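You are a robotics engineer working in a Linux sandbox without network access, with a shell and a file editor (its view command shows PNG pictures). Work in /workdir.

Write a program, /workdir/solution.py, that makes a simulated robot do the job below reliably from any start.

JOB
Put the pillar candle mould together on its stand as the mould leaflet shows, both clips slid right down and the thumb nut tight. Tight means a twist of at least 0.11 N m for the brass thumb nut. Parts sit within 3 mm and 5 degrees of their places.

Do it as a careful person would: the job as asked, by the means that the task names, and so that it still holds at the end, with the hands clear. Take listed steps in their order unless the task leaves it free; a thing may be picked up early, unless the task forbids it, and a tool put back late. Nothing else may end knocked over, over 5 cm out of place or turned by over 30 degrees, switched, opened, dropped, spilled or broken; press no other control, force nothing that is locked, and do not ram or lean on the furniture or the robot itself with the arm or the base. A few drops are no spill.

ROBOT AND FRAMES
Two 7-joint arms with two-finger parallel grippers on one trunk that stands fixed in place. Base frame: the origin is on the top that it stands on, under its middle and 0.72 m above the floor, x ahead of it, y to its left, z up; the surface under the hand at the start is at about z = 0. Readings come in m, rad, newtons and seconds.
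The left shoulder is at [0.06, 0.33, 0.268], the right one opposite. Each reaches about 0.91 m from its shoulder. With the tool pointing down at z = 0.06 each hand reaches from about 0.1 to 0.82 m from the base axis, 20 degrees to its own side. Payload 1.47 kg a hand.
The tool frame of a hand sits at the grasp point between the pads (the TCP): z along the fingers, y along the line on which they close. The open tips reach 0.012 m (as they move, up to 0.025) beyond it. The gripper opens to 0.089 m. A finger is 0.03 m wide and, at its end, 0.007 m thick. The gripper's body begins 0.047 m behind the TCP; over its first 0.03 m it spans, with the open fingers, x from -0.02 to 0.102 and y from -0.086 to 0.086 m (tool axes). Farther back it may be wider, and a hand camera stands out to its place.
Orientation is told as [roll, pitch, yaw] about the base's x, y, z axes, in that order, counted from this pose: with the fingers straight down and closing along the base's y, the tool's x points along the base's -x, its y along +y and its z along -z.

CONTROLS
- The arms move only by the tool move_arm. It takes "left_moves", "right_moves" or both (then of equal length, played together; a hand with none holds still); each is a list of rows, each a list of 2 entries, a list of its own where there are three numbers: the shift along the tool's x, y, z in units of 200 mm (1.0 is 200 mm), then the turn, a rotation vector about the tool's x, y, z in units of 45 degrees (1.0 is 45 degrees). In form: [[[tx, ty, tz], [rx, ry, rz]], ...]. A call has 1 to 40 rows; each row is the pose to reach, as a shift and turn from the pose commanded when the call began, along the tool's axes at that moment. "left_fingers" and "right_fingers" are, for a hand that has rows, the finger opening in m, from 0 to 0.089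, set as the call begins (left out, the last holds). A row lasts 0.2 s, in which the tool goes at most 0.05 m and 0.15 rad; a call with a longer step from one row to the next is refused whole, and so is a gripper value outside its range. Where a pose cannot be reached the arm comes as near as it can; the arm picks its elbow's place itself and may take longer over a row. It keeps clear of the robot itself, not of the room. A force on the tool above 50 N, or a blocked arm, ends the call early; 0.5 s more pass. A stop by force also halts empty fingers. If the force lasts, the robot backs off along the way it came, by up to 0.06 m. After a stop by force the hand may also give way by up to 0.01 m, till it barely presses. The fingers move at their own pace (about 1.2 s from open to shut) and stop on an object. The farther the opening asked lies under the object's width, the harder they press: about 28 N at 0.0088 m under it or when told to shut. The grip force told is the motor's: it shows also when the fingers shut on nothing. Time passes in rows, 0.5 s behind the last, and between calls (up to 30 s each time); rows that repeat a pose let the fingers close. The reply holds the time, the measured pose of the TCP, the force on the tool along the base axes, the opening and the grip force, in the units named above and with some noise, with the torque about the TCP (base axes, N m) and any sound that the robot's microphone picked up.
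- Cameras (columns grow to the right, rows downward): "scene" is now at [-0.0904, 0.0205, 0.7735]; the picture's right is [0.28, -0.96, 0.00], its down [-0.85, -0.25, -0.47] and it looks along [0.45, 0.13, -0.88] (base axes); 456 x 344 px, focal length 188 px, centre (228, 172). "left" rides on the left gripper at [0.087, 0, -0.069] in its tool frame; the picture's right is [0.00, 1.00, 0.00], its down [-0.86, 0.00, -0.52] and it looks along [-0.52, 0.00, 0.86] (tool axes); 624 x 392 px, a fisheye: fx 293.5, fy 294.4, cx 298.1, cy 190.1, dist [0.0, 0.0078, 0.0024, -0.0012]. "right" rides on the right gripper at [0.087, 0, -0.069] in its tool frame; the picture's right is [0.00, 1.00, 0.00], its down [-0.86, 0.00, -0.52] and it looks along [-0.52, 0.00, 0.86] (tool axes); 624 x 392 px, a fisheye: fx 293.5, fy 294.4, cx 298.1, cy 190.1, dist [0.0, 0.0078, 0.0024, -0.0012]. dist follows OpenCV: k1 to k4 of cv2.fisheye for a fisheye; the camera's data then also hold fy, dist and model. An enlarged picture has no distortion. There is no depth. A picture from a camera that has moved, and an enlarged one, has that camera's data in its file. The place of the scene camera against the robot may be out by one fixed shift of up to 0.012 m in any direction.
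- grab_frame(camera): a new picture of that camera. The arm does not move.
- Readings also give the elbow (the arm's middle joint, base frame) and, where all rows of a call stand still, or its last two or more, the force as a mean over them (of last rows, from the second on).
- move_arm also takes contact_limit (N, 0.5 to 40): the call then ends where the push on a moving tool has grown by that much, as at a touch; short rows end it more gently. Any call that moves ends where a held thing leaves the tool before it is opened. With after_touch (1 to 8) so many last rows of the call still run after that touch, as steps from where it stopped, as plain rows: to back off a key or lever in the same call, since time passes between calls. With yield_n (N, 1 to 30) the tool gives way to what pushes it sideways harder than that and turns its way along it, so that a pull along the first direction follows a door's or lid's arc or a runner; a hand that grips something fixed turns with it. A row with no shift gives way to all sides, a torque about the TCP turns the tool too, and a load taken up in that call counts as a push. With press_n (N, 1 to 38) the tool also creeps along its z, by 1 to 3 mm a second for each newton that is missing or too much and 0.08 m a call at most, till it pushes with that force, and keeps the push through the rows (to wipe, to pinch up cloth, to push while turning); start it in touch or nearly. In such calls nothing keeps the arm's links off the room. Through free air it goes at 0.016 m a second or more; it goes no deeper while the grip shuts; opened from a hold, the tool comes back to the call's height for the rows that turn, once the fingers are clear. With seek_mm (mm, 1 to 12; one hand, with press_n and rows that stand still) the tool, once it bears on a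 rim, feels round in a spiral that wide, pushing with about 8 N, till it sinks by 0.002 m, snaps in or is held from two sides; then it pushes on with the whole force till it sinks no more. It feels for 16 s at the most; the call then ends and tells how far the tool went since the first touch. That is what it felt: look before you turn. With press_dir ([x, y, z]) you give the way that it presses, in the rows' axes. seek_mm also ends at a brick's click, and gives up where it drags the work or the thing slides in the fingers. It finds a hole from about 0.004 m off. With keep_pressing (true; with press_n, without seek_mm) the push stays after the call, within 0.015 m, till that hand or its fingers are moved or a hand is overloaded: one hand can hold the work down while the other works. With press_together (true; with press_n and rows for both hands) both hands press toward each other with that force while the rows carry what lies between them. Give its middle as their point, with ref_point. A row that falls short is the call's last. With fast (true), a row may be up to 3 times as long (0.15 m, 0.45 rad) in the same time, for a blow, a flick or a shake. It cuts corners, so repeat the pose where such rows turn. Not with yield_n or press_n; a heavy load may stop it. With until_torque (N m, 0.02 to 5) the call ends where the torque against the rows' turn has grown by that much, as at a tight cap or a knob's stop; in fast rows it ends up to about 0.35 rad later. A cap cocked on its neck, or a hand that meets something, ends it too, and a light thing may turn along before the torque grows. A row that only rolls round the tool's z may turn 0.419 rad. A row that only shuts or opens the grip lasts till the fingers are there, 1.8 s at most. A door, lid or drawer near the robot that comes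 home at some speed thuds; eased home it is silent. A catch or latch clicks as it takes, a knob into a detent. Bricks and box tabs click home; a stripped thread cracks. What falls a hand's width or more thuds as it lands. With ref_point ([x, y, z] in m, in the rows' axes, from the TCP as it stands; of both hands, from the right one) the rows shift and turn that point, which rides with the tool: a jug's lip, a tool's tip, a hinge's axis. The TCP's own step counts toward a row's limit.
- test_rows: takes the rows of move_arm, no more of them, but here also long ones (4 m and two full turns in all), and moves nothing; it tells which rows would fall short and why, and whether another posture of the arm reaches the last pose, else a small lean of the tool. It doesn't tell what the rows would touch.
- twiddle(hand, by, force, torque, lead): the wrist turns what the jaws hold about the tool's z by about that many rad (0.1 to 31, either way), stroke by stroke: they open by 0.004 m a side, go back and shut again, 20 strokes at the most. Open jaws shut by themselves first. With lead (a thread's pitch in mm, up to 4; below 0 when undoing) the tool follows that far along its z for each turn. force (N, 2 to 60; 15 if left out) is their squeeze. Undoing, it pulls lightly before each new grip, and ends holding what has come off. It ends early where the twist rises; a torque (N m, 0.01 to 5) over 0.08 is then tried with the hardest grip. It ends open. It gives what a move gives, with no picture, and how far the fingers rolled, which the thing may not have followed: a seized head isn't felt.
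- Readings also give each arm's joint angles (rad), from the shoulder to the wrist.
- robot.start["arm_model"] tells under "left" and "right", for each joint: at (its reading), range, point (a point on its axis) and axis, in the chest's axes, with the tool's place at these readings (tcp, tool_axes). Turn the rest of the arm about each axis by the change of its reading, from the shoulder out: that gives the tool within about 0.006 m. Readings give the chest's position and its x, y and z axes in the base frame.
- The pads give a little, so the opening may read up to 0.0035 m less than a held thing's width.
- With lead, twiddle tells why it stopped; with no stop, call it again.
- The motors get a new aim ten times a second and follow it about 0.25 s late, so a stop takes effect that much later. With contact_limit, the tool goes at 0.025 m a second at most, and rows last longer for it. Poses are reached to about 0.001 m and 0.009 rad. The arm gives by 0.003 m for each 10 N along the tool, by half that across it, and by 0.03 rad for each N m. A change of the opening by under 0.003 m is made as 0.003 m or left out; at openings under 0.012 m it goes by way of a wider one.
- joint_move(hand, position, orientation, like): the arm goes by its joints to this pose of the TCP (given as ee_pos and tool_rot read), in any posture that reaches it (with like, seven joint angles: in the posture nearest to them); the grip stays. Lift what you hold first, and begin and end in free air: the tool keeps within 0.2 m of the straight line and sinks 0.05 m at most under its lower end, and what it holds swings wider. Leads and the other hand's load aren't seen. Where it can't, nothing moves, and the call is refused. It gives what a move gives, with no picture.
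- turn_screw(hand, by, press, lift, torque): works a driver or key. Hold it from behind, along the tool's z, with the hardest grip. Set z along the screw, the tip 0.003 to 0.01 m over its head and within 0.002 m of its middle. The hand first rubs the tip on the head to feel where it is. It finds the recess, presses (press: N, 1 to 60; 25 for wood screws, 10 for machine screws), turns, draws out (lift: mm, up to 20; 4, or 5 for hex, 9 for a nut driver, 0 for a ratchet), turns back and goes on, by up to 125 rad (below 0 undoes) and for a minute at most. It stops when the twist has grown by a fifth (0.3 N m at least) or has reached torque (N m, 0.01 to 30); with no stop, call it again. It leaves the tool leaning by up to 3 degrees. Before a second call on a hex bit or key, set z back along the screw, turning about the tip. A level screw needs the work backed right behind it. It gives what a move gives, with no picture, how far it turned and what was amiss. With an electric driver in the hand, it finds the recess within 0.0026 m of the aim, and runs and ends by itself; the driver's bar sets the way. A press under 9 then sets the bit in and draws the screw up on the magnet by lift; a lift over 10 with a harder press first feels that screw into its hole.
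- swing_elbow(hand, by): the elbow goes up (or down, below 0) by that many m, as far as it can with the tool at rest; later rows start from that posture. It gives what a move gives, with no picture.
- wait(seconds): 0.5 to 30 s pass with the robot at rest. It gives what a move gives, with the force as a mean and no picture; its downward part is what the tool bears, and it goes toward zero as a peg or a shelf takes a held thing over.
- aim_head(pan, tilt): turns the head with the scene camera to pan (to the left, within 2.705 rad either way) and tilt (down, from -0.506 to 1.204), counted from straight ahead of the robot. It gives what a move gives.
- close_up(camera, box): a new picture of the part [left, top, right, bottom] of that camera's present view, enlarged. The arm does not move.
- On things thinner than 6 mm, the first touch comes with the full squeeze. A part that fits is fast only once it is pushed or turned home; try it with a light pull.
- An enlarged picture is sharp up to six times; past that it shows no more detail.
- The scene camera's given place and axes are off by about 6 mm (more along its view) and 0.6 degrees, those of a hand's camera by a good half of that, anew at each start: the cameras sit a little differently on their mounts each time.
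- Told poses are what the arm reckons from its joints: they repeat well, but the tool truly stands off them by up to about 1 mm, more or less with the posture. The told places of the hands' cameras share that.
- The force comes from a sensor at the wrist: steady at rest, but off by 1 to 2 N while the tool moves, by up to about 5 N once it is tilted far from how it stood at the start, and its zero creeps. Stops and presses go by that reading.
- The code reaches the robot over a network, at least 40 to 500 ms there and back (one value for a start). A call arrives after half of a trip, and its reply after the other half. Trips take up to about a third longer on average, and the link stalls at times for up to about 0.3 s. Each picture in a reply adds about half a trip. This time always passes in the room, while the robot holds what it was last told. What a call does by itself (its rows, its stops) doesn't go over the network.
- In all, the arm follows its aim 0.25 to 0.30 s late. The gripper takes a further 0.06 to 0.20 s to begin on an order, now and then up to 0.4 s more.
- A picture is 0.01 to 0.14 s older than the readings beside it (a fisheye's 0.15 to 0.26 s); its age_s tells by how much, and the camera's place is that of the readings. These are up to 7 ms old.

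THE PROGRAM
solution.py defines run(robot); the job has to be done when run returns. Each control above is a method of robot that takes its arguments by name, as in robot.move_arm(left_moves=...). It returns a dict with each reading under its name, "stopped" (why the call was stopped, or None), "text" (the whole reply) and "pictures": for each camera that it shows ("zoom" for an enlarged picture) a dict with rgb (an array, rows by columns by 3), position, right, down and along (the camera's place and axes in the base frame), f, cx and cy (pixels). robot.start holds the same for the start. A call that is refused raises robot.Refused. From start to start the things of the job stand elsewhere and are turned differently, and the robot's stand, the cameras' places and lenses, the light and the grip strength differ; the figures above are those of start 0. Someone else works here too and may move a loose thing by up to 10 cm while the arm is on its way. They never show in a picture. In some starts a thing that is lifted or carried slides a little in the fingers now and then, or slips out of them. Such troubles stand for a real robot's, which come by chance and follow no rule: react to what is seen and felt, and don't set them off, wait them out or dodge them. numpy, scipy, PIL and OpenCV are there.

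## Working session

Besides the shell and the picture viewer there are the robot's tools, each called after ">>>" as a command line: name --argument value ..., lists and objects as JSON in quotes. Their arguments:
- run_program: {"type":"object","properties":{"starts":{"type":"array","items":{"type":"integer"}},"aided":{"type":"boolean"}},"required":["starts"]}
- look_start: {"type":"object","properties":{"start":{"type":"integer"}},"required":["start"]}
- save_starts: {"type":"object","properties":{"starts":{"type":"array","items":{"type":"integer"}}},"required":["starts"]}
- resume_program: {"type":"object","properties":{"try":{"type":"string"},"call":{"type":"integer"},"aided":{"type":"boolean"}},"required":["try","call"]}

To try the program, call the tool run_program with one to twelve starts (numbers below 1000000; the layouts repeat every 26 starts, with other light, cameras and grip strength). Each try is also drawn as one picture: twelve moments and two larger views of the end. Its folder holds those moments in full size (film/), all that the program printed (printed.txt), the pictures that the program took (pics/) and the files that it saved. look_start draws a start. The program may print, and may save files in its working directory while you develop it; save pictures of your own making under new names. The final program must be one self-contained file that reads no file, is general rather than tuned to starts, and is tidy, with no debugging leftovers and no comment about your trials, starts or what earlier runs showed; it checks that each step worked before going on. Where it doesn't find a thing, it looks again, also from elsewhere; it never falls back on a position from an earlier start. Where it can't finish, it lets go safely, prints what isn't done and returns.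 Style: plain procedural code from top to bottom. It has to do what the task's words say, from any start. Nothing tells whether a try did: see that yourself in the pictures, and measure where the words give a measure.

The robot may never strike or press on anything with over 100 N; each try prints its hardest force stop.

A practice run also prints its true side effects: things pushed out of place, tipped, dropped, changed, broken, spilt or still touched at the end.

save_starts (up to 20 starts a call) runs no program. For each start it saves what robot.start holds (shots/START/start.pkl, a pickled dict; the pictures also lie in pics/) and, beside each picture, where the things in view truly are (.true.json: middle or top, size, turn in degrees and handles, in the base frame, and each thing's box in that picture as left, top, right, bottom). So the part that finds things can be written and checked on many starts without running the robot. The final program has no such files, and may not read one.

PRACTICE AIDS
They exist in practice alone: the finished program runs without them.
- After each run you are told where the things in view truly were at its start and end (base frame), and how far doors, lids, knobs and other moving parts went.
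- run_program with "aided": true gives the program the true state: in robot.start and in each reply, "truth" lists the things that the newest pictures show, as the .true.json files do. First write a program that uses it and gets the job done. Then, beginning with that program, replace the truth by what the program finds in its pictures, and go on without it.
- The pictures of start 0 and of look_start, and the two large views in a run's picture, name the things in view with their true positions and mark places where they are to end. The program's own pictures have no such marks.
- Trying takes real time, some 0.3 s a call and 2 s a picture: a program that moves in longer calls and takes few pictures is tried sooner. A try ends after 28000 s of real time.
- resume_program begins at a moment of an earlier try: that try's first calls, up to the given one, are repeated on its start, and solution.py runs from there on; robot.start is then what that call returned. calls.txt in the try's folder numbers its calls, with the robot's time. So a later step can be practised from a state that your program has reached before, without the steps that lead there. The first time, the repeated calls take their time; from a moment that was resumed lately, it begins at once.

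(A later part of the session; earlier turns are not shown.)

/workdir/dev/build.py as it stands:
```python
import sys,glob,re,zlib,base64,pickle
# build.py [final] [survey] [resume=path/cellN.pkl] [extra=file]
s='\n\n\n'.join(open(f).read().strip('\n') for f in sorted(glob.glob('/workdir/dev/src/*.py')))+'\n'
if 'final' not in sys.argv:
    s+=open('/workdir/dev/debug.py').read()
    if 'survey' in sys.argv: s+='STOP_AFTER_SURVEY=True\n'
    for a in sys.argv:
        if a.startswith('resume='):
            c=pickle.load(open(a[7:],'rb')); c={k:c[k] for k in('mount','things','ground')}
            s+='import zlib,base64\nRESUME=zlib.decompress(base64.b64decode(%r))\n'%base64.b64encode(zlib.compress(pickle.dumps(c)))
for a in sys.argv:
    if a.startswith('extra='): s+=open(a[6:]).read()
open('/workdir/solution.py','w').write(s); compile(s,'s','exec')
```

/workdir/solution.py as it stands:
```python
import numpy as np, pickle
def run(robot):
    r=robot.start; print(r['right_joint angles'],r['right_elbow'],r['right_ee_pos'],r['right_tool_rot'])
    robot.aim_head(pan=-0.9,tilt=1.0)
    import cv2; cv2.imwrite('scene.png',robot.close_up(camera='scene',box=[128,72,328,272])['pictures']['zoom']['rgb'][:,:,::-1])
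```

```bash
cd /workdir && python3 dev/build.py && wc -l dev/src/*.py solution.py && ls runs | tail -20
```

```text
   164 dev/src/10_shapes.py
   109 dev/src/15_parts.py
   268 dev/src/20_arms.py
   195 dev/src/30_edges.py
   257 dev/src/40_seeing.py
   100 dev/src/45_ground.py
   282 dev/src/50_planning.py
   276 dev/src/60_handling.py
   134 dev/src/70_job.py
  1904 solution.py
  3689 total
before run 034: calibrate_on_pads (0.45mm sd), both hands always used; clip back-to-front test
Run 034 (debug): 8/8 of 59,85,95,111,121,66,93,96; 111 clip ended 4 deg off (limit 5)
!! Run 034: 59 (call 167) and 111 (calls 59, 90): right forearm LEANT on something (50-71 N) -> not clean; only visible in log.txt (grep leant)
033_start54
033_start57
033_start59
033_start66
033_start67
033_start68
033_start69
033_start73
033_start74
033_start76
033_start77
034_start111
034_start121
034_start59
034_start66
034_start85
034_start93
034_start95
034_start96
035_start111
```

```bash
cd /workdir && cat dev/src/20_arms.py
```

```text
# ---------------------------------------------------------------- arms

HANDS = ("left", "right")
SIDE = {"left": 1, "right": -1}
DOWNWARD = turned(np.pi * X)
ZERO_ORIENTATION = np.diag([-1.0, 1, -1, 1])
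UPPER_ARM, FOREARM = 0.298, 0.351
WIDE = 0.089  # the fingers' widest opening
OVERHEAD = 0.33  # a height above all that stands on the bench
ARM_GIVE = np.array([0.15, 0.15, 0.3]) * MM  # for each newton, along the tool's axes


def note(cell, reply, pressing=None):
    """Keep a reply's readings, and follow them with the commanded poses where a hand was stopped or crept on."""
    cell["reading"] = reply
    for hand in HANDS:
        now = tool_pose(cell, hand)
        aim = cell["aim"].setdefault(hand, now)
        unloaded = carry(now, -ARM_GIVE * (force(cell, hand) @ now[:3, :3]))
        if hand == pressing or norm(aim[:3, 3] - [now[:3, 3], unloaded]).min() > 1.5 * MM:
            aim[:3, 3] = unloaded if norm(force(cell, hand)) > 3 else now[:3, 3]
        if apart(aim, now)[1] > 0.02 or f"({hand} hand): the held thing left" in reply["text"]:
            aim[:3, :3] = now[:3, :3]
    return reply


def tool_pose(cell, hand):
    turn = Rotation.from_euler("xyz", cell["reading"][hand + "_tool_rot"]).as_rotvec()
    return frame(cell["reading"][hand + "_ee_pos"], turn) @ ZERO_ORIENTATION


def opening(cell, hand):
    return cell["reading"][hand + "_opening"]


def force(cell, hand):
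    return np.array(cell["reading"][hand + "_contact_force"])


def shoulder(cell, hand):
    start = cell["robot"].start
    return np.array(start["arm_model"][hand]["point"][0]) + start["chest position"]


def nearest_hand(cell, point):
    return min(HANDS, key=lambda hand: norm(point - shoulder(cell, hand)))


def tip_reach(gap):
    """How far the finger tips lie beyond the TCP at this opening: the fingers swing on 55 mm links."""
    return np.sqrt(0.055 ** 2 - (gap / 2 - 0.009) ** 2) - 0.030


def hand_boxes(gap):
    """Lower and upper corners, in the tool frame, of boxes round the hand. The pads come first."""
    side, tip = gap / 2 / MM, tip_reach(gap) / MM
    finger = [(-16, side, tip - 38, 16, side + 7, tip), (-8, side, tip - 42, 8, side + 13, tip - 9),
              (-15, side + 2, tip - 47, 15, side + 17, tip - 39), (-15, side + 2, tip - 53, 15, side + 23, tip - 47),
              (-15, side / 2 + 4, -90, 15, side + 34, tip - 53), (-7, side, -90, 7, 0.8 * side + 53, tip - 59)]
    boxes = [box for x0, y0, z0, x1, y1, z1 in finger
             for box in ((x0, y0, z0, x1, y1, z1), (x0, -y1, z0, x1, -y0, z1))]
    boxes += [(-23, -52, -70, 31, 52, -47), (-29, -52, -100, 34, 52, -70), (-40, -52, -300, 40, 52, -100),
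              (-58, -19, -126, -29, 19, -82), (75, -14, -101, 112, 14, -66), (34, -7, -128, 60, 7, -103),
              (60, -7, -115, 88, 7, -90)]
    return np.array(boxes).reshape(-1, 2, 3) * MM


def between(start, end, length=0.04, angle=0.13):
    """Poses from after start up to end, in steps no longer than this."""
    step = twist_of(inverse(start) @ end)
    count = int(max(1, np.ceil(norm(step[:3]) / length), np.ceil(norm(step[3:]) / angle)))
    return [nudged(start, step * k / count) for k in range(1, count + 1)]


def rows_for(cell, hand, poses):
    steps = [twist_of(inverse(cell["aim"][hand]) @ pose) for pose in poses]
    return [[(step[:3] / 0.2).tolist(), (step[3:] / (45 * DEG)).tolist()] for step in steps]


def send(cell, hand, poses, fingers=None, **options):
    """One call of move_arm, with a row for each pose."""
    options[hand + "_moves"] = rows_for(cell, hand, poses)
    if fingers is not None:
        options[hand + "_fingers"] = float(np.clip(fingers, 0, WIDE))
    reply = cell["robot"].move_arm(**options)
    cell["aim"][hand] = poses[-1].copy()
    return note(cell, reply, hand if "press_n" in options else None)


def move(cell, hand, waypoints, length=0.04, **options):
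    """Go through the waypoints; True if the hand got to the last one."""
    starts = [cell["aim"][hand]] + waypoints[:-1]
    poses = [pose for start, end in zip(starts, waypoints) for pose in between(start, end, length)]
    poses.append(waypoints[-1])
    while poses:
        turns = [norm(turn_of(inverse(cell["aim"][hand]) @ pose)) for pose in poses[:40]]
        count = next((k for k, turn in enumerate(turns) if turn > 2.9), len(turns))
        if send(cell, hand, poses[:count], **options)["stopped"]:
            return False
        poses = poses[count:]
    slack = 4 * MM + 0.015 * apart(starts[0], waypoints[-1])[0]
    return all(apart(waypoints[-1], tool_pose(cell, hand)) < [slack, 2 * DEG])


def set_fingers(cell, hand, gap):
    way = abs(gap - opening(cell, hand))
    if way > MM:
        send(cell, hand, [cell["aim"][hand]] * (3 + int(way / 0.014)), gap)


def press_down(cell, hand, newtons, rows=8):
    """Push straight down with this force."""
    aim = cell["aim"][hand]
    send(cell, hand, [aim] * rows, press_n=float(newtons), press_dir=(-aim[2, :3]).tolist())


def relax(cell, hand):
    """Command the hand to where it is, which takes the load off it."""
    send(cell, hand, [tool_pose(cell, hand)] * 2)


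def in_reach(cell, hand, waypoints):
    try:
        reply = cell["robot"].test_rows(**{hand + "_moves": rows_for(cell, hand, waypoints)})
    except cell["robot"].Refused:
        return False
    return "fall short" not in reply["text"]


def strain(cell, hand, poses):
    """How awkward these tool poses are for the arm with its elbow up.

    It is infinite where the arm can't take them, or where the wrist or the camera would meet the wall.
    """
    along = poses[..., :3, 2]
    wrist = flange = poses[..., :3, 3] - 0.247 * along - shoulder(cell, hand)
    for _ in range(4):
        span = norm(wrist)
        dip = np.arccos(np.clip((FOREARM ** 2 + span ** 2 - UPPER_ARM ** 2) / (2 * FOREARM * span), -0.1, 1))
        dip = np.minimum(dip - np.arcsin(wrist[..., 2] / span), 80 * DEG)[..., None]
        forearm = unit(wrist * [1, 1, 0]) * np.cos(dip) - Z * np.sin(dip)
        outward = forearm - (forearm * along).sum(-1, keepdims=True) * along
        wrist = flange - 0.076 * unit(outward)
    roll = np.arccos(np.clip((unit(outward) * poses[..., :3, 0]).sum(-1), -1, 1))
    tilt = np.arccos(np.clip(-along[..., 2], -1, 1))
    cost = (tilt / (45 * DEG)) ** 2 + (roll / 2.3) ** 4 + 20 * np.maximum(0, np.abs(span - 0.34) - 0.18)
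    cost = cost + 4 * np.maximum(0, 0.45 - norm(outward))
    foremost = np.maximum(poses[..., 0, :] @ [0, 0, -0.26, 1] + 0.07, poses[..., 0, :] @ [0.1, 0, -0.08, 1] + 0.04)
    possible = (tilt < 65 * DEG) & (roll < 2.8) & (span > 0.107) & (span < 0.63) & (foremost < cell["ground"]["wall"])
    return np.where(possible, cost, np.inf)


def arm_terms(cell, hand, pose):
    """A pose as seen from the shoulder: bearing, distance, height, lean (2) and roll from camera-outward."""
    offset = pose[:3, 3] - shoulder(cell, hand)
    local = turned(-heading(offset) * Z) @ pose
    lean = unit(np.cross(-Z, local[:3, 2])) * angle_between(-Z, local[:3, 2])
    roll = -heading((turned(-lean) @ local)[:3, 0])
    return np.array([heading(offset), norm(offset[:2]), pose[2, 3], lean[0], lean[1], roll])


def arm_pose(cell, hand, terms):
    bearing, distance, height, lean_x, lean_y, roll = terms
    pivot = frame(shoulder(cell, hand) * [1, 1, 0], bearing * Z)
    return pivot @ frame((distance, 0, height), (lean_x, lean_y, 0)) @ DOWNWARD @ turned(roll * Z)


def wrist_roll(cell, hand):
    """The hand's present roll, counted through as the last joint counts it."""
    joint = -SIDE[hand] * cell["reading"][hand + "_joint angles"][6]
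    return joint + wrapped(arm_terms(cell, hand, cell["aim"][hand])[5] - joint)


def swing(cell, hand, start, roll, goal):
    """Poses from start to goal that go round the shoulder, and the roll at their end."""
    here, there = arm_terms(cell, hand, start), arm_terms(cell, hand, goal)
    here[5] = roll
    if abs(wrapped(there[5] - roll)) < 0.5:
        there[5] = roll + wrapped(there[5] - roll)
    count = int(np.max(np.abs(there - here) / [0.13, 0.05, 0.1, 0.2, 0.2, 0.35])) + 1
    bulge = np.clip(0.27 - (here[1] + there[1]) / 2, 0, 0.03 * norm((there - here)[[0, 3, 4, 5]]))
    poses = []
    for share in np.linspace(0, 1, count + 1):
        terms = here + share * (there - here)
        terms[1] += bulge * np.sin(share * np.pi)
        poses.append(arm_pose(cell, hand, terms))
    return poses, there[5]


def swing_over(cell, hand, goal, height):
    """Take the empty hand to the goal, keeping to this height on the way."""
    poses = swing(cell, hand, cell["aim"][hand], wrist_roll(cell, hand), goal)[0]
    return move(cell, hand, [raised(pose, max(0, height - pose[2, 3])) for pose in poses] + [goal])


def lookout(cell, hand, bearing, distance=0.27):
    """A pose above everything from which the camera looks down; the bearing counts outward, in degrees."""
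    return arm_pose(cell, hand, (SIDE[hand] * bearing * DEG, distance, OVERHEAD, 0, -15 * DEG, 0))


def park(cell, hand, bearing=20):
    """Lift the empty hand above everything, bring the arm back to its side, elbow up, and open the fingers."""
    home = lookout(cell, hand, bearing)
    arrived = all(apart(home, tool_pose(cell, hand)) < 0.02) or swing_over(cell, hand, home, OVERHEAD)
    if not arrived or abs(cell["reading"][hand + "_joint angles"][2]) > 0.25:
        orientation = Rotation.from_rotvec(turn_of(home @ ZERO_ORIENTATION)).as_euler("xyz")
        note(cell, cell["robot"].joint_move(hand=hand, position=home[:3, 3].tolist(), orientation=orientation.tolist(),
                                            like=[-bearing * DEG, -0.9, 0, 2.5, 0, 1.3, 0]))
        move(cell, hand, [home])
    set_fingers(cell, hand, WIDE)


# ---------------------------------------------------------------- hand cameras

def box_triangles(boxes):
    return np.vstack([vertices[faces] for vertices, faces in (block(*box.T.ravel() / MM) for box in boxes)])


def view_from(cell, hand, picture):
    """A picture with its camera's corrected pose, and the hand's own outline as a screen before it."""
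    axes = np.array([picture["right"], picture["down"], picture["along"]]).T
    told = frame(picture["position"], Rotation.from_matrix(axes).as_rotvec())
    tool = tool_pose(cell, hand)
    boxes = hand_boxes(opening(cell, hand))[:13] + np.array([[-1], [1]]) * MM
    return dict(rgb=picture["rgb"], told=told, pose=told @ cell["mount"][hand],
                focal=np.array([picture["f"], picture.get("fy", picture["f"])]),
                centre=np.array([picture["cx"], picture["cy"]]) - 0.5,
                fisheye=picture.get("model") == "fisheye", dist=np.array(picture.get("dist", [0])),
                screens=carry(tool, box_triangles(boxes)))


def wide_view(cell, hand):
    return view_from(cell, hand, cell["robot"].grab_frame(camera=hand)["pictures"][hand])


def present_view(cell, hand):
    """How the camera stands now, without taking a picture."""
    view = view_from(cell, hand, cell["lens"][hand])
    return dict(view, pose=tool_pose(cell, hand) @ cell["camera"][hand] @ cell["mount"][hand])


def close_view(cell, hand, points, margin=8 * MM):
    """An enlarged picture of these points, with its edges."""
    wide = present_view(cell, hand)
    pixels = np.clip(project(wide, points), 0, wide["rgb"].shape[1::-1])
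    half = np.ptp(pixels, axis=0) / 2 + margin / pixel_size(wide, points.mean(0))
    half = np.maximum(half, 50 * half / half.max())
    middle = (pixels.min(0) + pixels.max(0)) / 2
    box = np.clip([middle - half, middle + half], 0, wide["rgb"].shape[1::-1])
    reply = cell["robot"].close_up(camera=hand, box=box.astype(int).ravel().tolist())
    view = view_from(cell, hand, reply["pictures"]["zoom"])
    find_edges(view)
    return view


def new_cell(robot):
    """All that the program knows about the robot and the bench."""
    cell = dict(robot=robot, aim={}, mount={hand: np.eye(4) for hand in HANDS}, camera={}, lens={},
                things=[], held=None, focus=None, failures=[], ready=False, ground=new_ground(),
                last_hand="right", last_fitted=None)
    note(cell, robot.start)
    for hand in HANDS:
        cell["lens"][hand] = robot.start["pictures"][hand]
        cell["camera"][hand] = inverse(tool_pose(cell, hand)) @ view_from(cell, hand, cell["lens"][hand])["told"]
        cell["things"].append(new_thing("arm base", frame(shoulder(cell, hand) * [1, 1, 0])))
    return cell
```

```bash
cd /workdir && cat dev/src/45_ground.py dev/src/50_planning.py
```

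```text
# ---------------------------------------------------------------- a height map of the bench

MAP_CORNER, MAP_CELLS, MAP_STEP = np.array([-0.15, -1.02]), (320, 680), 3
LEVELS = np.array([0.003, 0.074, 0.14, 0.21])


def new_ground():
    """For each cell of the map, the lowest level that was seen through, and votes for bench or board.

    The wall is taken to stand where the bench was last seen, ahead of the robot.
    """
    spots = MAP_CORNER + (np.indices(MAP_CELLS).transpose(1, 2, 0) + 0.5) * MAP_STEP * MM
    return dict(spots=spots, top=np.full(MAP_CELLS, 0.28, np.float32), bench=np.zeros(MAP_CELLS),
                board=np.zeros(MAP_CELLS), wall=0.0)


def chart(ground, view, masks, known):
    """Space is free wherever the camera sees through it to the bench, a board or a known thing."""
    distances = norm(ground["spots"] - view["pose"][:2, 3])
    for level in LEVELS[::-1]:
        through = masks["bench"] | masks["board"] | known | (masks["wood"] & (level > LEVELS[0]))
        through = cv2.morphologyEx(np.float32(through), cv2.MORPH_CLOSE, np.ones((5, 5)))
        near = (distances < 1.4 * (view["pose"][2, 3] - level)) & (ground["top"] > level - MM)
        pixels = project(view, np.c_[ground["spots"][near], np.full(near.sum(), level)])
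        near[near] = shown = in_picture(view, pixels)
        if near.any():
            ground["top"][near] = np.where(sample(through, pixels[shown]) > 0.5, level, ground["top"][near])
    for floor in ("bench", "board"):
        ground[floor][near] += sample(np.float32(masks[floor] & ~known), pixels[shown]) / (0.01 + distances[near] ** 2)
    ground["wall"] = np.max(ground["spots"][(ground["bench"] > ground["board"]).sum(1) > 30, 0, 0], initial=0.55)


def relief(cell, skip=()):
    """Heights on a 1 mm grid of all that stands on the bench, but for the things to skip."""
    ground = cell["ground"]
    nearest = distance_transform_edt(ground["bench"] + ground["board"] == 0, return_indices=True)[1]
    floor = 6 * MM * (ground["board"] > ground["bench"])[tuple(nearest)]
    top = cv2.morphologyEx(ground["top"], cv2.MORPH_OPEN, np.ones((5, 5)))
    # Small islands in the bench's colours are pictures on the leaflet, which leans away from its front edge.
    labels = cv2.connectedComponents(np.uint8(top < LEVELS[0] + MM))[1]
    clear = (labels > 0) & (np.bincount(labels.ravel())[labels] > 2000)
    ahead = ground["spots"][..., 0]
    depth = cv2.dilate(ahead - np.maximum.accumulate(np.where(clear, ahead, -1), axis=0), np.ones((1, 27)))
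    top = np.minimum(cv2.morphologyEx(top, cv2.MORPH_CLOSE, np.ones((15, 15))), 0.01 + 1.5 * depth)
    heights = np.float32(np.where(clear, floor, np.maximum(top, LEVELS[1]))).repeat(MAP_STEP, 0).repeat(MAP_STEP, 1)
    for thing in cell["things"]:
        if not any(thing is other for other in skip):
            points = points_of(thing, "surface")
            np.maximum.at(heights, map_index(heights, points), points[:, 2])
    return heights


def map_index(heights, points):
    cells = np.clip((points[..., :2] - MAP_CORNER) / MM, 0, np.array(heights.shape) - 1).astype(int)
    return cells[..., 0], cells[..., 1]


def widened(heights, millimetres):
    return cv2.dilate(heights, np.ones((2 * millimetres + 1,) * 2))


def headroom(heights, poses, points):
    """For each pose, how far the lowest of the points that ride with it stays above the height map."""
    if len(poses) > 500:
        return np.concatenate([headroom(heights, poses[k:k + 500], points) for k in range(0, len(poses), 500)])
    placed = points @ np.swapaxes(poses[..., :3, :3], -1, -2) + poses[..., None, :3, 3]
    return (placed[..., 2] - heights[map_index(heights, placed)]).min(-1)


def box_points(boxes, spacing):
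    points = []
    for low, high in boxes:
        lines = [np.linspace(a, b, int(np.ceil((b - a) / spacing)) + 1) for a, b in zip(low, high)]
        grid = np.array(np.meshgrid(*lines)).reshape(3, -1).T
        points.append(grid[(np.isclose(grid, low) | np.isclose(grid, high)).any(1)])
    return np.vstack(points)


@cache
def hand_points(width, gap):
    """Points on the fingers and on the rest of the hand, over the fingers' way from the gap to the width."""
    both = np.array([hand_boxes(width), hand_boxes(gap)])
    boxes = np.stack([both[:, :, 0].min(0), both[:, :, 1].max(0)], axis=1)
    return box_points(boxes[:4], 4 * MM), box_points(boxes[4:], 11 * MM)


def free_spots(cell, heights, near, wanted):
    """Places on the bare bench, with costs for lack of room and for the way there and on to the stand."""
    bare = (heights[1::MAP_STEP, 1::MAP_STEP] < MM) & (cv2.dilate(cell["ground"]["bench"], np.ones((3, 3))) > 0)
    room = (distance_transform_edt(bare) * MAP_STEP * MM)[::8, ::8].ravel()
    spots = cell["ground"]["spots"][::8, ::8].reshape(-1, 2)
    reach = np.min([abs(norm(spots - shoulder(cell, hand)[:2]) - 0.38) for hand in HANDS], axis=0)
    way = norm(spots - near[:2]) + norm(spots - stand_pose(cell)[:2, 3])
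    costs = 1.8 * way + 15 * np.maximum(0, wanted - room) + 10 * np.maximum(0, reach - 0.06)
    costs[room < 0.06] = np.inf
    chosen = []
    while len(chosen) < 4 and np.isfinite(costs.min()):
        chosen.append((costs.min(), np.r_[spots[costs.argmin()], 0]))
        costs[norm(spots - spots[costs.argmin()]) < 0.1] = np.inf
    return chosen
# ---------------------------------------------------------------- choosing grips and ways

# Where a part can be pinched, in mm: the middle of the two faces, the axis across them, the width,
# and half the faces' size, level and upright.
PINCHES = {
    "seal": [((0, 0, 4.5), Y, 48.8, (0, 4.5))],
    "half": [((0, 2.9, z), X, 80, (2.6, 8)) for z in (71, 55, 40, 25, 9)]
            + [((x, 2.9, z), Y, 5.3, (2, 7)) for x in (-38, 38) for z in (67, 13)] + [((0, 25, 40), Z, 80, (9, 2))],
    "clip": [((0, 0, z), axis, width, (size, 10))
             for z in (60, 35, 10) for axis, width, size in ((Y, 19, 5.8), (X, 11.7, 9))],
    "collar": [((0, 0, 16), Y, 59, (0, 9))],
    "bar": [((x, 0, 5), axis, width, (14, size))
            for x in (0, -22, 22) for axis, width, size in ((Y, 16, 5), (Z, 10, 8))] + [((0, 0, 5), X, 76, (8, 5))],
    "nut": [((0, 0, 6), Y, 26, (0, 5))],
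}

# Slants in degrees at which a squat part may be let go while it is turned over: it tips the rest of the way.
LEANS = {"seal": (20, 40), "collar": (20, 40), "bar": (20, 35, 100, 110), "nut": (20, 40)}


def open_gap(width):
    return min(WIDE, width + 10 * MM)


@cache
def grips_for(kind):
    """Tool poses in the part's frame, with the width held, a cost, and a number shared by like grips."""
    grips, family = [], 0
    for middle, axis, width, (level, upright) in PINCHES[kind]:
        face = np.array([(x * level, 0, z * upright) for x in np.linspace(-1, 1, 5) for z in np.linspace(-1, 1, 9)])
        lever = norm(np.array(middle) - SHAPES[kind]["middle"] / MM)
        for tilt in range(-180, 180, 5):
            placings = []
            for aside, depth in product((0, -5, 5, -9, 9, -13, 13, -15.5, 15.5), (-1, 0.5, 1.5, 2.5, 3.5, 5, 7, 10)):
                touched = carry(frame((aside, 0, -depth), -tilt * DEG * Y), face)
                inside = np.minimum(16 - abs(touched[:, 0]), -touched[:, 2])
                if inside.max() > 1.4:
                    span = norm(np.ptp(touched[inside > 0], axis=0))
                    cost = 6 / min(inside.max(), 8) + 5 / np.clip(span, 1, 14) + 0.015 * abs(aside) + 0.01 * lever
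                    placings.append((cost, frame((-aside * MM, 0, depth * MM - tip_reach(width * MM)))))
            for spin, side in product(range(0, 180, 15) if kind in ROUND else [0], (0, np.pi)):
                base = frame(np.array(middle) * MM, spin * DEG * Z) @ turned(np.cross(Y, axis) * np.pi / 2)
                base = base @ DOWNWARD @ turned(side * Z) @ turned(tilt * DEG * Y)
                family += 1
                grips += [(base @ placing, width * MM, cost, family) for cost, placing in sorted(placings, key=first)]
    return [np.array(column) for column in zip(*grips)]


def surroundings(cell, thing):
    """Height maps of all but this thing, widened for the fingers, for the hand's body and for travel.

    The robot keeps its hands some way off the bases of its arms, so these count wider than they are.
    """
    heights = relief(cell, [thing])
    barred = np.zeros_like(heights)
    for hand, (radius, height) in product(HANDS, ((86, 0.095), (73, 0.4))):
        cv2.circle(barred, np.array(map_index(heights, shoulder(cell, hand)))[::-1].tolist(), radius, height, -1)
    return dict(exact=heights, fingers=np.maximum(widened(heights, 1), barred),
                body=np.maximum(widened(heights, 6), barred),
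                travel=np.maximum(widened(relief(cell, [thing] + things_of(cell, "arm base")), 22), 0.08))


def hand_fits(maps, pose, width, gap):
    """Whether the hand has room to spare at this pose."""
    fingers, body = hand_points(width, gap)
    return headroom(maps["fingers"], pose, fingers) > 0.8 * MM and headroom(maps["body"], pose, body) > 2.8 * MM


def hand_room(maps, pose, width):
    """How far the hand, gripping or open for this width, stays above what is under it."""
    return headroom(maps["exact"], pose, np.vstack(hand_points(width, open_gap(width))))


def grip_fits(kind, grip, width):
    """Whether the hand touches the part with the faces of its pads only."""
    points = carry(inverse(grip), SHAPES[kind]["sparse"])[:, None]
    boxes = np.vstack([hand_boxes(width), hand_boxes(open_gap(width))]) + np.array([[-1, 1, -2], [1, -1, 2]]) * MM
    return not any(np.all((some > boxes[:, 0]) & (some < boxes[:, 1]), axis=2).any() for some in (points[::17], points))


def route(cell, hand, maps, start, roll, goal, load=()):
    """Waypoints that go up, pass over everything with the load and come down on the goal; and the last roll."""
    poses, roll = swing(cell, hand, start, roll, goal)
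    points = np.vstack([box_points(np.vstack([hand_boxes(0.02), hand_boxes(WIDE)]), 0.025), *load])
    levels = np.array(poses)[:, 2, 3]
    needed = levels + np.maximum(0, 0.018 - headroom(maps["travel"], np.array(poses), points))
    needed = np.max([needed, np.r_[needed[1:], 0], np.r_[0, needed[:-1]]], axis=0)
    needed = np.minimum(np.maximum.accumulate(needed), np.maximum.accumulate(needed[::-1])[::-1])
    return [raised(pose, lift) for pose, lift in zip(poses, needed - levels)] + [goal], roll


def can_visit(cell, hand, maps, goals, gap, load=()):
    """Whether the arm can go to these poses in turn; it carries the load from the first one on.

    The robot judges by the present opening, so empty fingers are first set to the gap.
    """
    start, roll, rows = cell["aim"][hand], wrist_roll(cell, hand), []
    for goal in goals:
        waypoints, roll = route(cell, hand, maps, start, roll, goal, load if rows or cell["held"] else ())
        descent = between(waypoints[-2], goal)
        if not np.isfinite(strain(cell, hand, np.array(waypoints[2:] + descent))).all():
            return False
        start, rows = goal, rows + waypoints[:-2:2] + waypoints[-2:-1] + descent
    if not cell["held"]:
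        set_fingers(cell, hand, gap)
    return in_reach(cell, hand, rows)


def travel(cell, hand, maps, goal):
    """Go to the goal over everything that is in the way, with whatever the hand holds."""
    held = cell["held"]
    load = [carry(inverse(held["grip"]), SHAPES[held["thing"]["kind"]]["corners"])] if held else ()
    waypoints = route(cell, hand, maps, cell["aim"][hand], wrist_roll(cell, hand), goal, load)[0]
    cell["last_hand"] = hand
    arrived = move(cell, hand, waypoints, 0.025 if held else 0.04)
    expect(not held or holding(cell), "a part slipped out of the fingers on the way")
    expect(arrived, "the arm was stopped on its way")


def carry_options(cell, thing, maps, goals, steepest=np.pi):
    """Ways to take the thing to one of these goals, which come with a cost and differ only in place and yaw."""
    grips, widths, costs, families = grips_for(thing["kind"])
    goal_costs, places = (np.array(column) for column in zip(*goals))
    ends = np.array([thing["pose"] @ grips, places[0] @ grips])
    fixed_ends = ends[:1 + (len(goals) == 1)]
    usable = (-ends[..., 2, 2].max(0) > np.cos(65 * DEG)) & (-grips[:, 2, 2] >= np.cos(steepest))
    costs = costs + sum(1.5 * alike(ends[0], pose, 0.3) for pose in cell["failures"])
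    for width in np.unique(widths[usable]):
        some = np.flatnonzero(usable & (widths == width))
        fingers = hand_points(width, open_gap(width))[0]
        tips = fingers[fingers[:, 2] > fingers[:, 2].max() - MM]
        corners = np.vstack([tips, box_points(hand_boxes(open_gap(width))[10:], 1)])
        costs[some] += 0.4 * (headroom(maps["body"], ends[0, some], tips) < 1.8 * MM)
        for poses in ([thing["pose"]], places[::1 + len(places) // 5]):
            room = np.max([headroom(maps["fingers"], pose @ grips[some], corners) for pose in poses], axis=0)
            usable[some] = room > 0.8 * MM
            some = some[usable[some]]

    @cache
    def fits(k):
        roomy = all(hand_fits(maps, end, widths[k], open_gap(widths[k])) for end in fixed_ends[:, k])
        return roomy and (thing["kind"] in ROUND or grip_fits(thing["kind"], grips[k], widths[k]))

    options = []
    for hand in HANDS:
        some = np.flatnonzero(usable & np.isfinite(strain(cell, hand, fixed_ends)).all(0))
        chosen = {}
        for k in some[np.argsort(costs[some], kind="stable")]:
            if families[k] not in chosen and fits(k):
                chosen[families[k]] = k
        for k in chosen.values():
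            totals = costs[k] + strain(cell, hand, ends[0, k]) + 2 * arm_terms(cell, hand, ends[0, k])[1]
            totals = totals + goal_costs + strain(cell, hand, places @ grips[k])
            options += [(totals[n], dict(hand=hand, thing=thing, grip=grips[k], width=widths[k], goal=places[n]))
                        for n in np.argsort(totals)[:36:3] if np.isfinite(totals[n])]
    return options


def best_option(cell, maps, options):
    """The cheapest of the options that touches nothing and that the arm can follow."""
    refused = []
    for _, plan in sorted(options, key=first):
        hand, thing, width, gap = plan["hand"], plan["thing"], plan["width"], open_gap(plan["width"])
        ends = np.array([thing["pose"] @ plan["grip"], plan["goal"] @ plan["grip"]])
        strikes = np.max(sum(alike(ends, others, 0.1) for other, others in refused if other == hand))
        if strikes < 2 and len(refused) < 60 and hand_fits(maps, ends[1], width, gap):
            if can_visit(cell, hand, maps, ends, gap, [carry(inverse(plan["grip"]), SHAPES[thing["kind"]]["corners"])]):
                return dict(plan, maps=maps)
            refused.append((hand, ends))
    return None


def open_seats(cell, kind):
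    seats = [stand_pose(cell) @ seat for seat in SEATS[kind]]
    taken = [thing["pose"] for thing in things_of(cell, kind) if not thing["loose"]]
    return [seat for seat in seats if not any(len(seats) == 1 or apart(seat, pose)[1] < 1 for pose in taken)]


def release_pose(kind, seat):
    """Where the fingers let a part go: the seal just on the rod, the nut on the thread, a half leaning back."""
    if kind == "half":
        return seat @ frame(0.026 * Y, -3 * DEG * X) @ frame(-0.0258 * Y)
    return raised(seat, {"seal": 0.1145, "nut": 0.004}.get(kind, 0))


def fitting_plan(cell, thing):
    """A way to take the part from where it lies straight onto the stand, or None.

    The seat nearer to the arm is the harder one and comes first. A clip may be let go early and pushed home.
    """
    if thing["pose"][2, 2] < 0.7:
        return None
    kind, maps, options = thing["kind"], surroundings(cell, thing), []
    spins = range(0, 360, 15 if kind in ROUND else 180 if kind == "bar" else 360)
    for seat, early in product(open_seats(cell, kind), (0, 0.017) if kind == "clip" else (0,)):
        middle = carry(seat, SHAPES[kind]["middle"])
        distance = min(0.2, norm((middle - shoulder(cell, nearest_hand(cell, middle)))[:2]))
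        end = raised(release_pose(kind, seat), early)
        goals = [(40 * distance + 200 * early, end @ turned(spin * DEG * Z)) for spin in spins]
        options += [(cost, dict(plan, seat=seat)) for cost, plan in carry_options(cell, thing, maps, goals, 42 * DEG)
                    if kind != "half" or plan["width"] > 0.05]
    return best_option(cell, maps, options)


def regrip_cost(cell, thing, maps, goal):
    """How awkward it will be to take the part up again from this pose.

    Upright, it best faces the arm as it will on the stand. Lying, it has to be taken aslant from its top end.
    """
    spot = carry(goal, SHAPES[thing["kind"]]["middle"])
    hand = nearest_hand(cell, spot)
    if abs(goal[2, 2]) < 0.5:
        aslant = frame((*spot[:2], 0.03), heading(goal[:3, 2]) * Z) @ turned(225 * DEG * Y)
        return strain(cell, hand, aslant) + 4 * (not hand_fits(maps, aslant, WIDE, WIDE))
    swung = heading(spot - shoulder(cell, hand)) - heading(stand_pose(cell)[:3, 3] - shoulder(cell, hand))
    turns = [wrapped(heading(seat[:3, 0]) + swung - heading(goal[:3, 0])) for seat in open_seats(cell, thing["kind"])]
    return 0.4 * np.abs(turns).min() * (thing["kind"] in ("half", "clip"))


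def resting_goals(cell, thing, maps, rest):
    """Poses on free spots of the bench where the thing has not been yet, with costs."""
    spots = free_spots(cell, maps["exact"], points_of(thing, "middle"), 0.16 if abs(rest[2, 2]) < 0.5 else 0.13)
    goals = [(cost, frame(spot, yaw * DEG * Z) @ rest) for cost, spot in spots for yaw in range(0, 360, 15)]
    return [(cost + regrip_cost(cell, thing, maps, goal), goal) for cost, goal in goals
            if not any(all(apart(goal, pose) < [0.06, 50 * DEG]) for pose in [thing["pose"], *thing["been"]])]


def shifting_plan(cell, thing):
    """A way to set the part down on a free spot, nearer to upright if that can be done, or None."""
    kind, maps, now = thing["kind"], surroundings(cell, thing), slant(thing["kind"], thing["pose"])
    rests = [resting(kind, quarters) for quarters in np.unique(RESTS[kind] + [-X, 2 * X], axis=0)]
    leaning = [resting(kind, side * lean / 90 * X) for lean in LEANS.get(kind, ()) for side in (1, -1)]
    better = [rest for rest in rests + leaning if slant(kind, rest) < now - 40 * DEG]
    for choice in (better, [rest for rest in rests if abs(slant(kind, rest) - now) <= 40 * DEG]):
        options = []
        for rest in choice:
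            goals = [(cost + 4 * slant(kind, rest), goal) for cost, goal in resting_goals(cell, thing, maps, rest)]
            options += carry_options(cell, thing, maps, goals) if goals else []
        plan = best_option(cell, maps, options)
        if plan:
            return plan
    return None


def lies_on(upper, lower):
    high, low = points_of(upper), points_of(lower)
    gaps = cKDTree(low[:, :2]).query(high[:, :2])[0]
    return (gaps < 1.2 * MM).sum() > 5 and np.percentile(high[gaps < 1.2 * MM, 2], 10) > np.median(low[:, 2])


def neighbours(cell, thing, distance):
    """The other loose parts within this distance, nearest first."""
    others = [(norm((points_of(other, "middle") - points_of(thing, "middle"))[:2]), other)
              for other in cell["things"] if other["loose"] and other is not thing]
    return [other for gap, other in sorted(others, key=first) if gap < distance]


def next_plan(cell, parts):
    """Fit one of these parts; failing that, shift one, or else what lies on it or crowds it.

    What has fallen onto the stand is in the way of the rest and comes first.
    """
    strays = [thing for thing in cell["things"]
              if thing["loose"] and norm((points_of(thing) - stand_pose(cell)[:3, 3])[:, :2]).min() < 0.045]
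    free = [part for part in strays or parts if not any(lies_on(other, part) for other in neighbours(cell, part, 0.09))]
    crowd = [other for part in strays or parts for other in neighbours(cell, part, 0.12)]
    due = [part for part in free if part["kind"] == parts[0]["kind"]]
    for planner, thing in [(fitting_plan, part) for part in due] + [(shifting_plan, part) for part in free + crowd]:
        plan = planner(cell, thing)
        if plan:
            return plan
    return None


def reach_with_empty_hand(cell, maps, poses, gap):
    """Of these poses over the stand, the easiest for either hand; it is returned with that hand."""
    options = [(strain(cell, hand, pose) + 0.5 * abs(arm_terms(cell, hand, pose)[5]), hand, pose)
               for hand in HANDS for pose in poses]
    for cost, hand, pose in sorted(options, key=first):
        if np.isfinite(cost) and hand_fits(maps, pose, gap, gap) and can_visit(cell, hand, maps, [pose], gap):
            return hand, pose
    raise RuntimeError("no hand can reach the stand")
```

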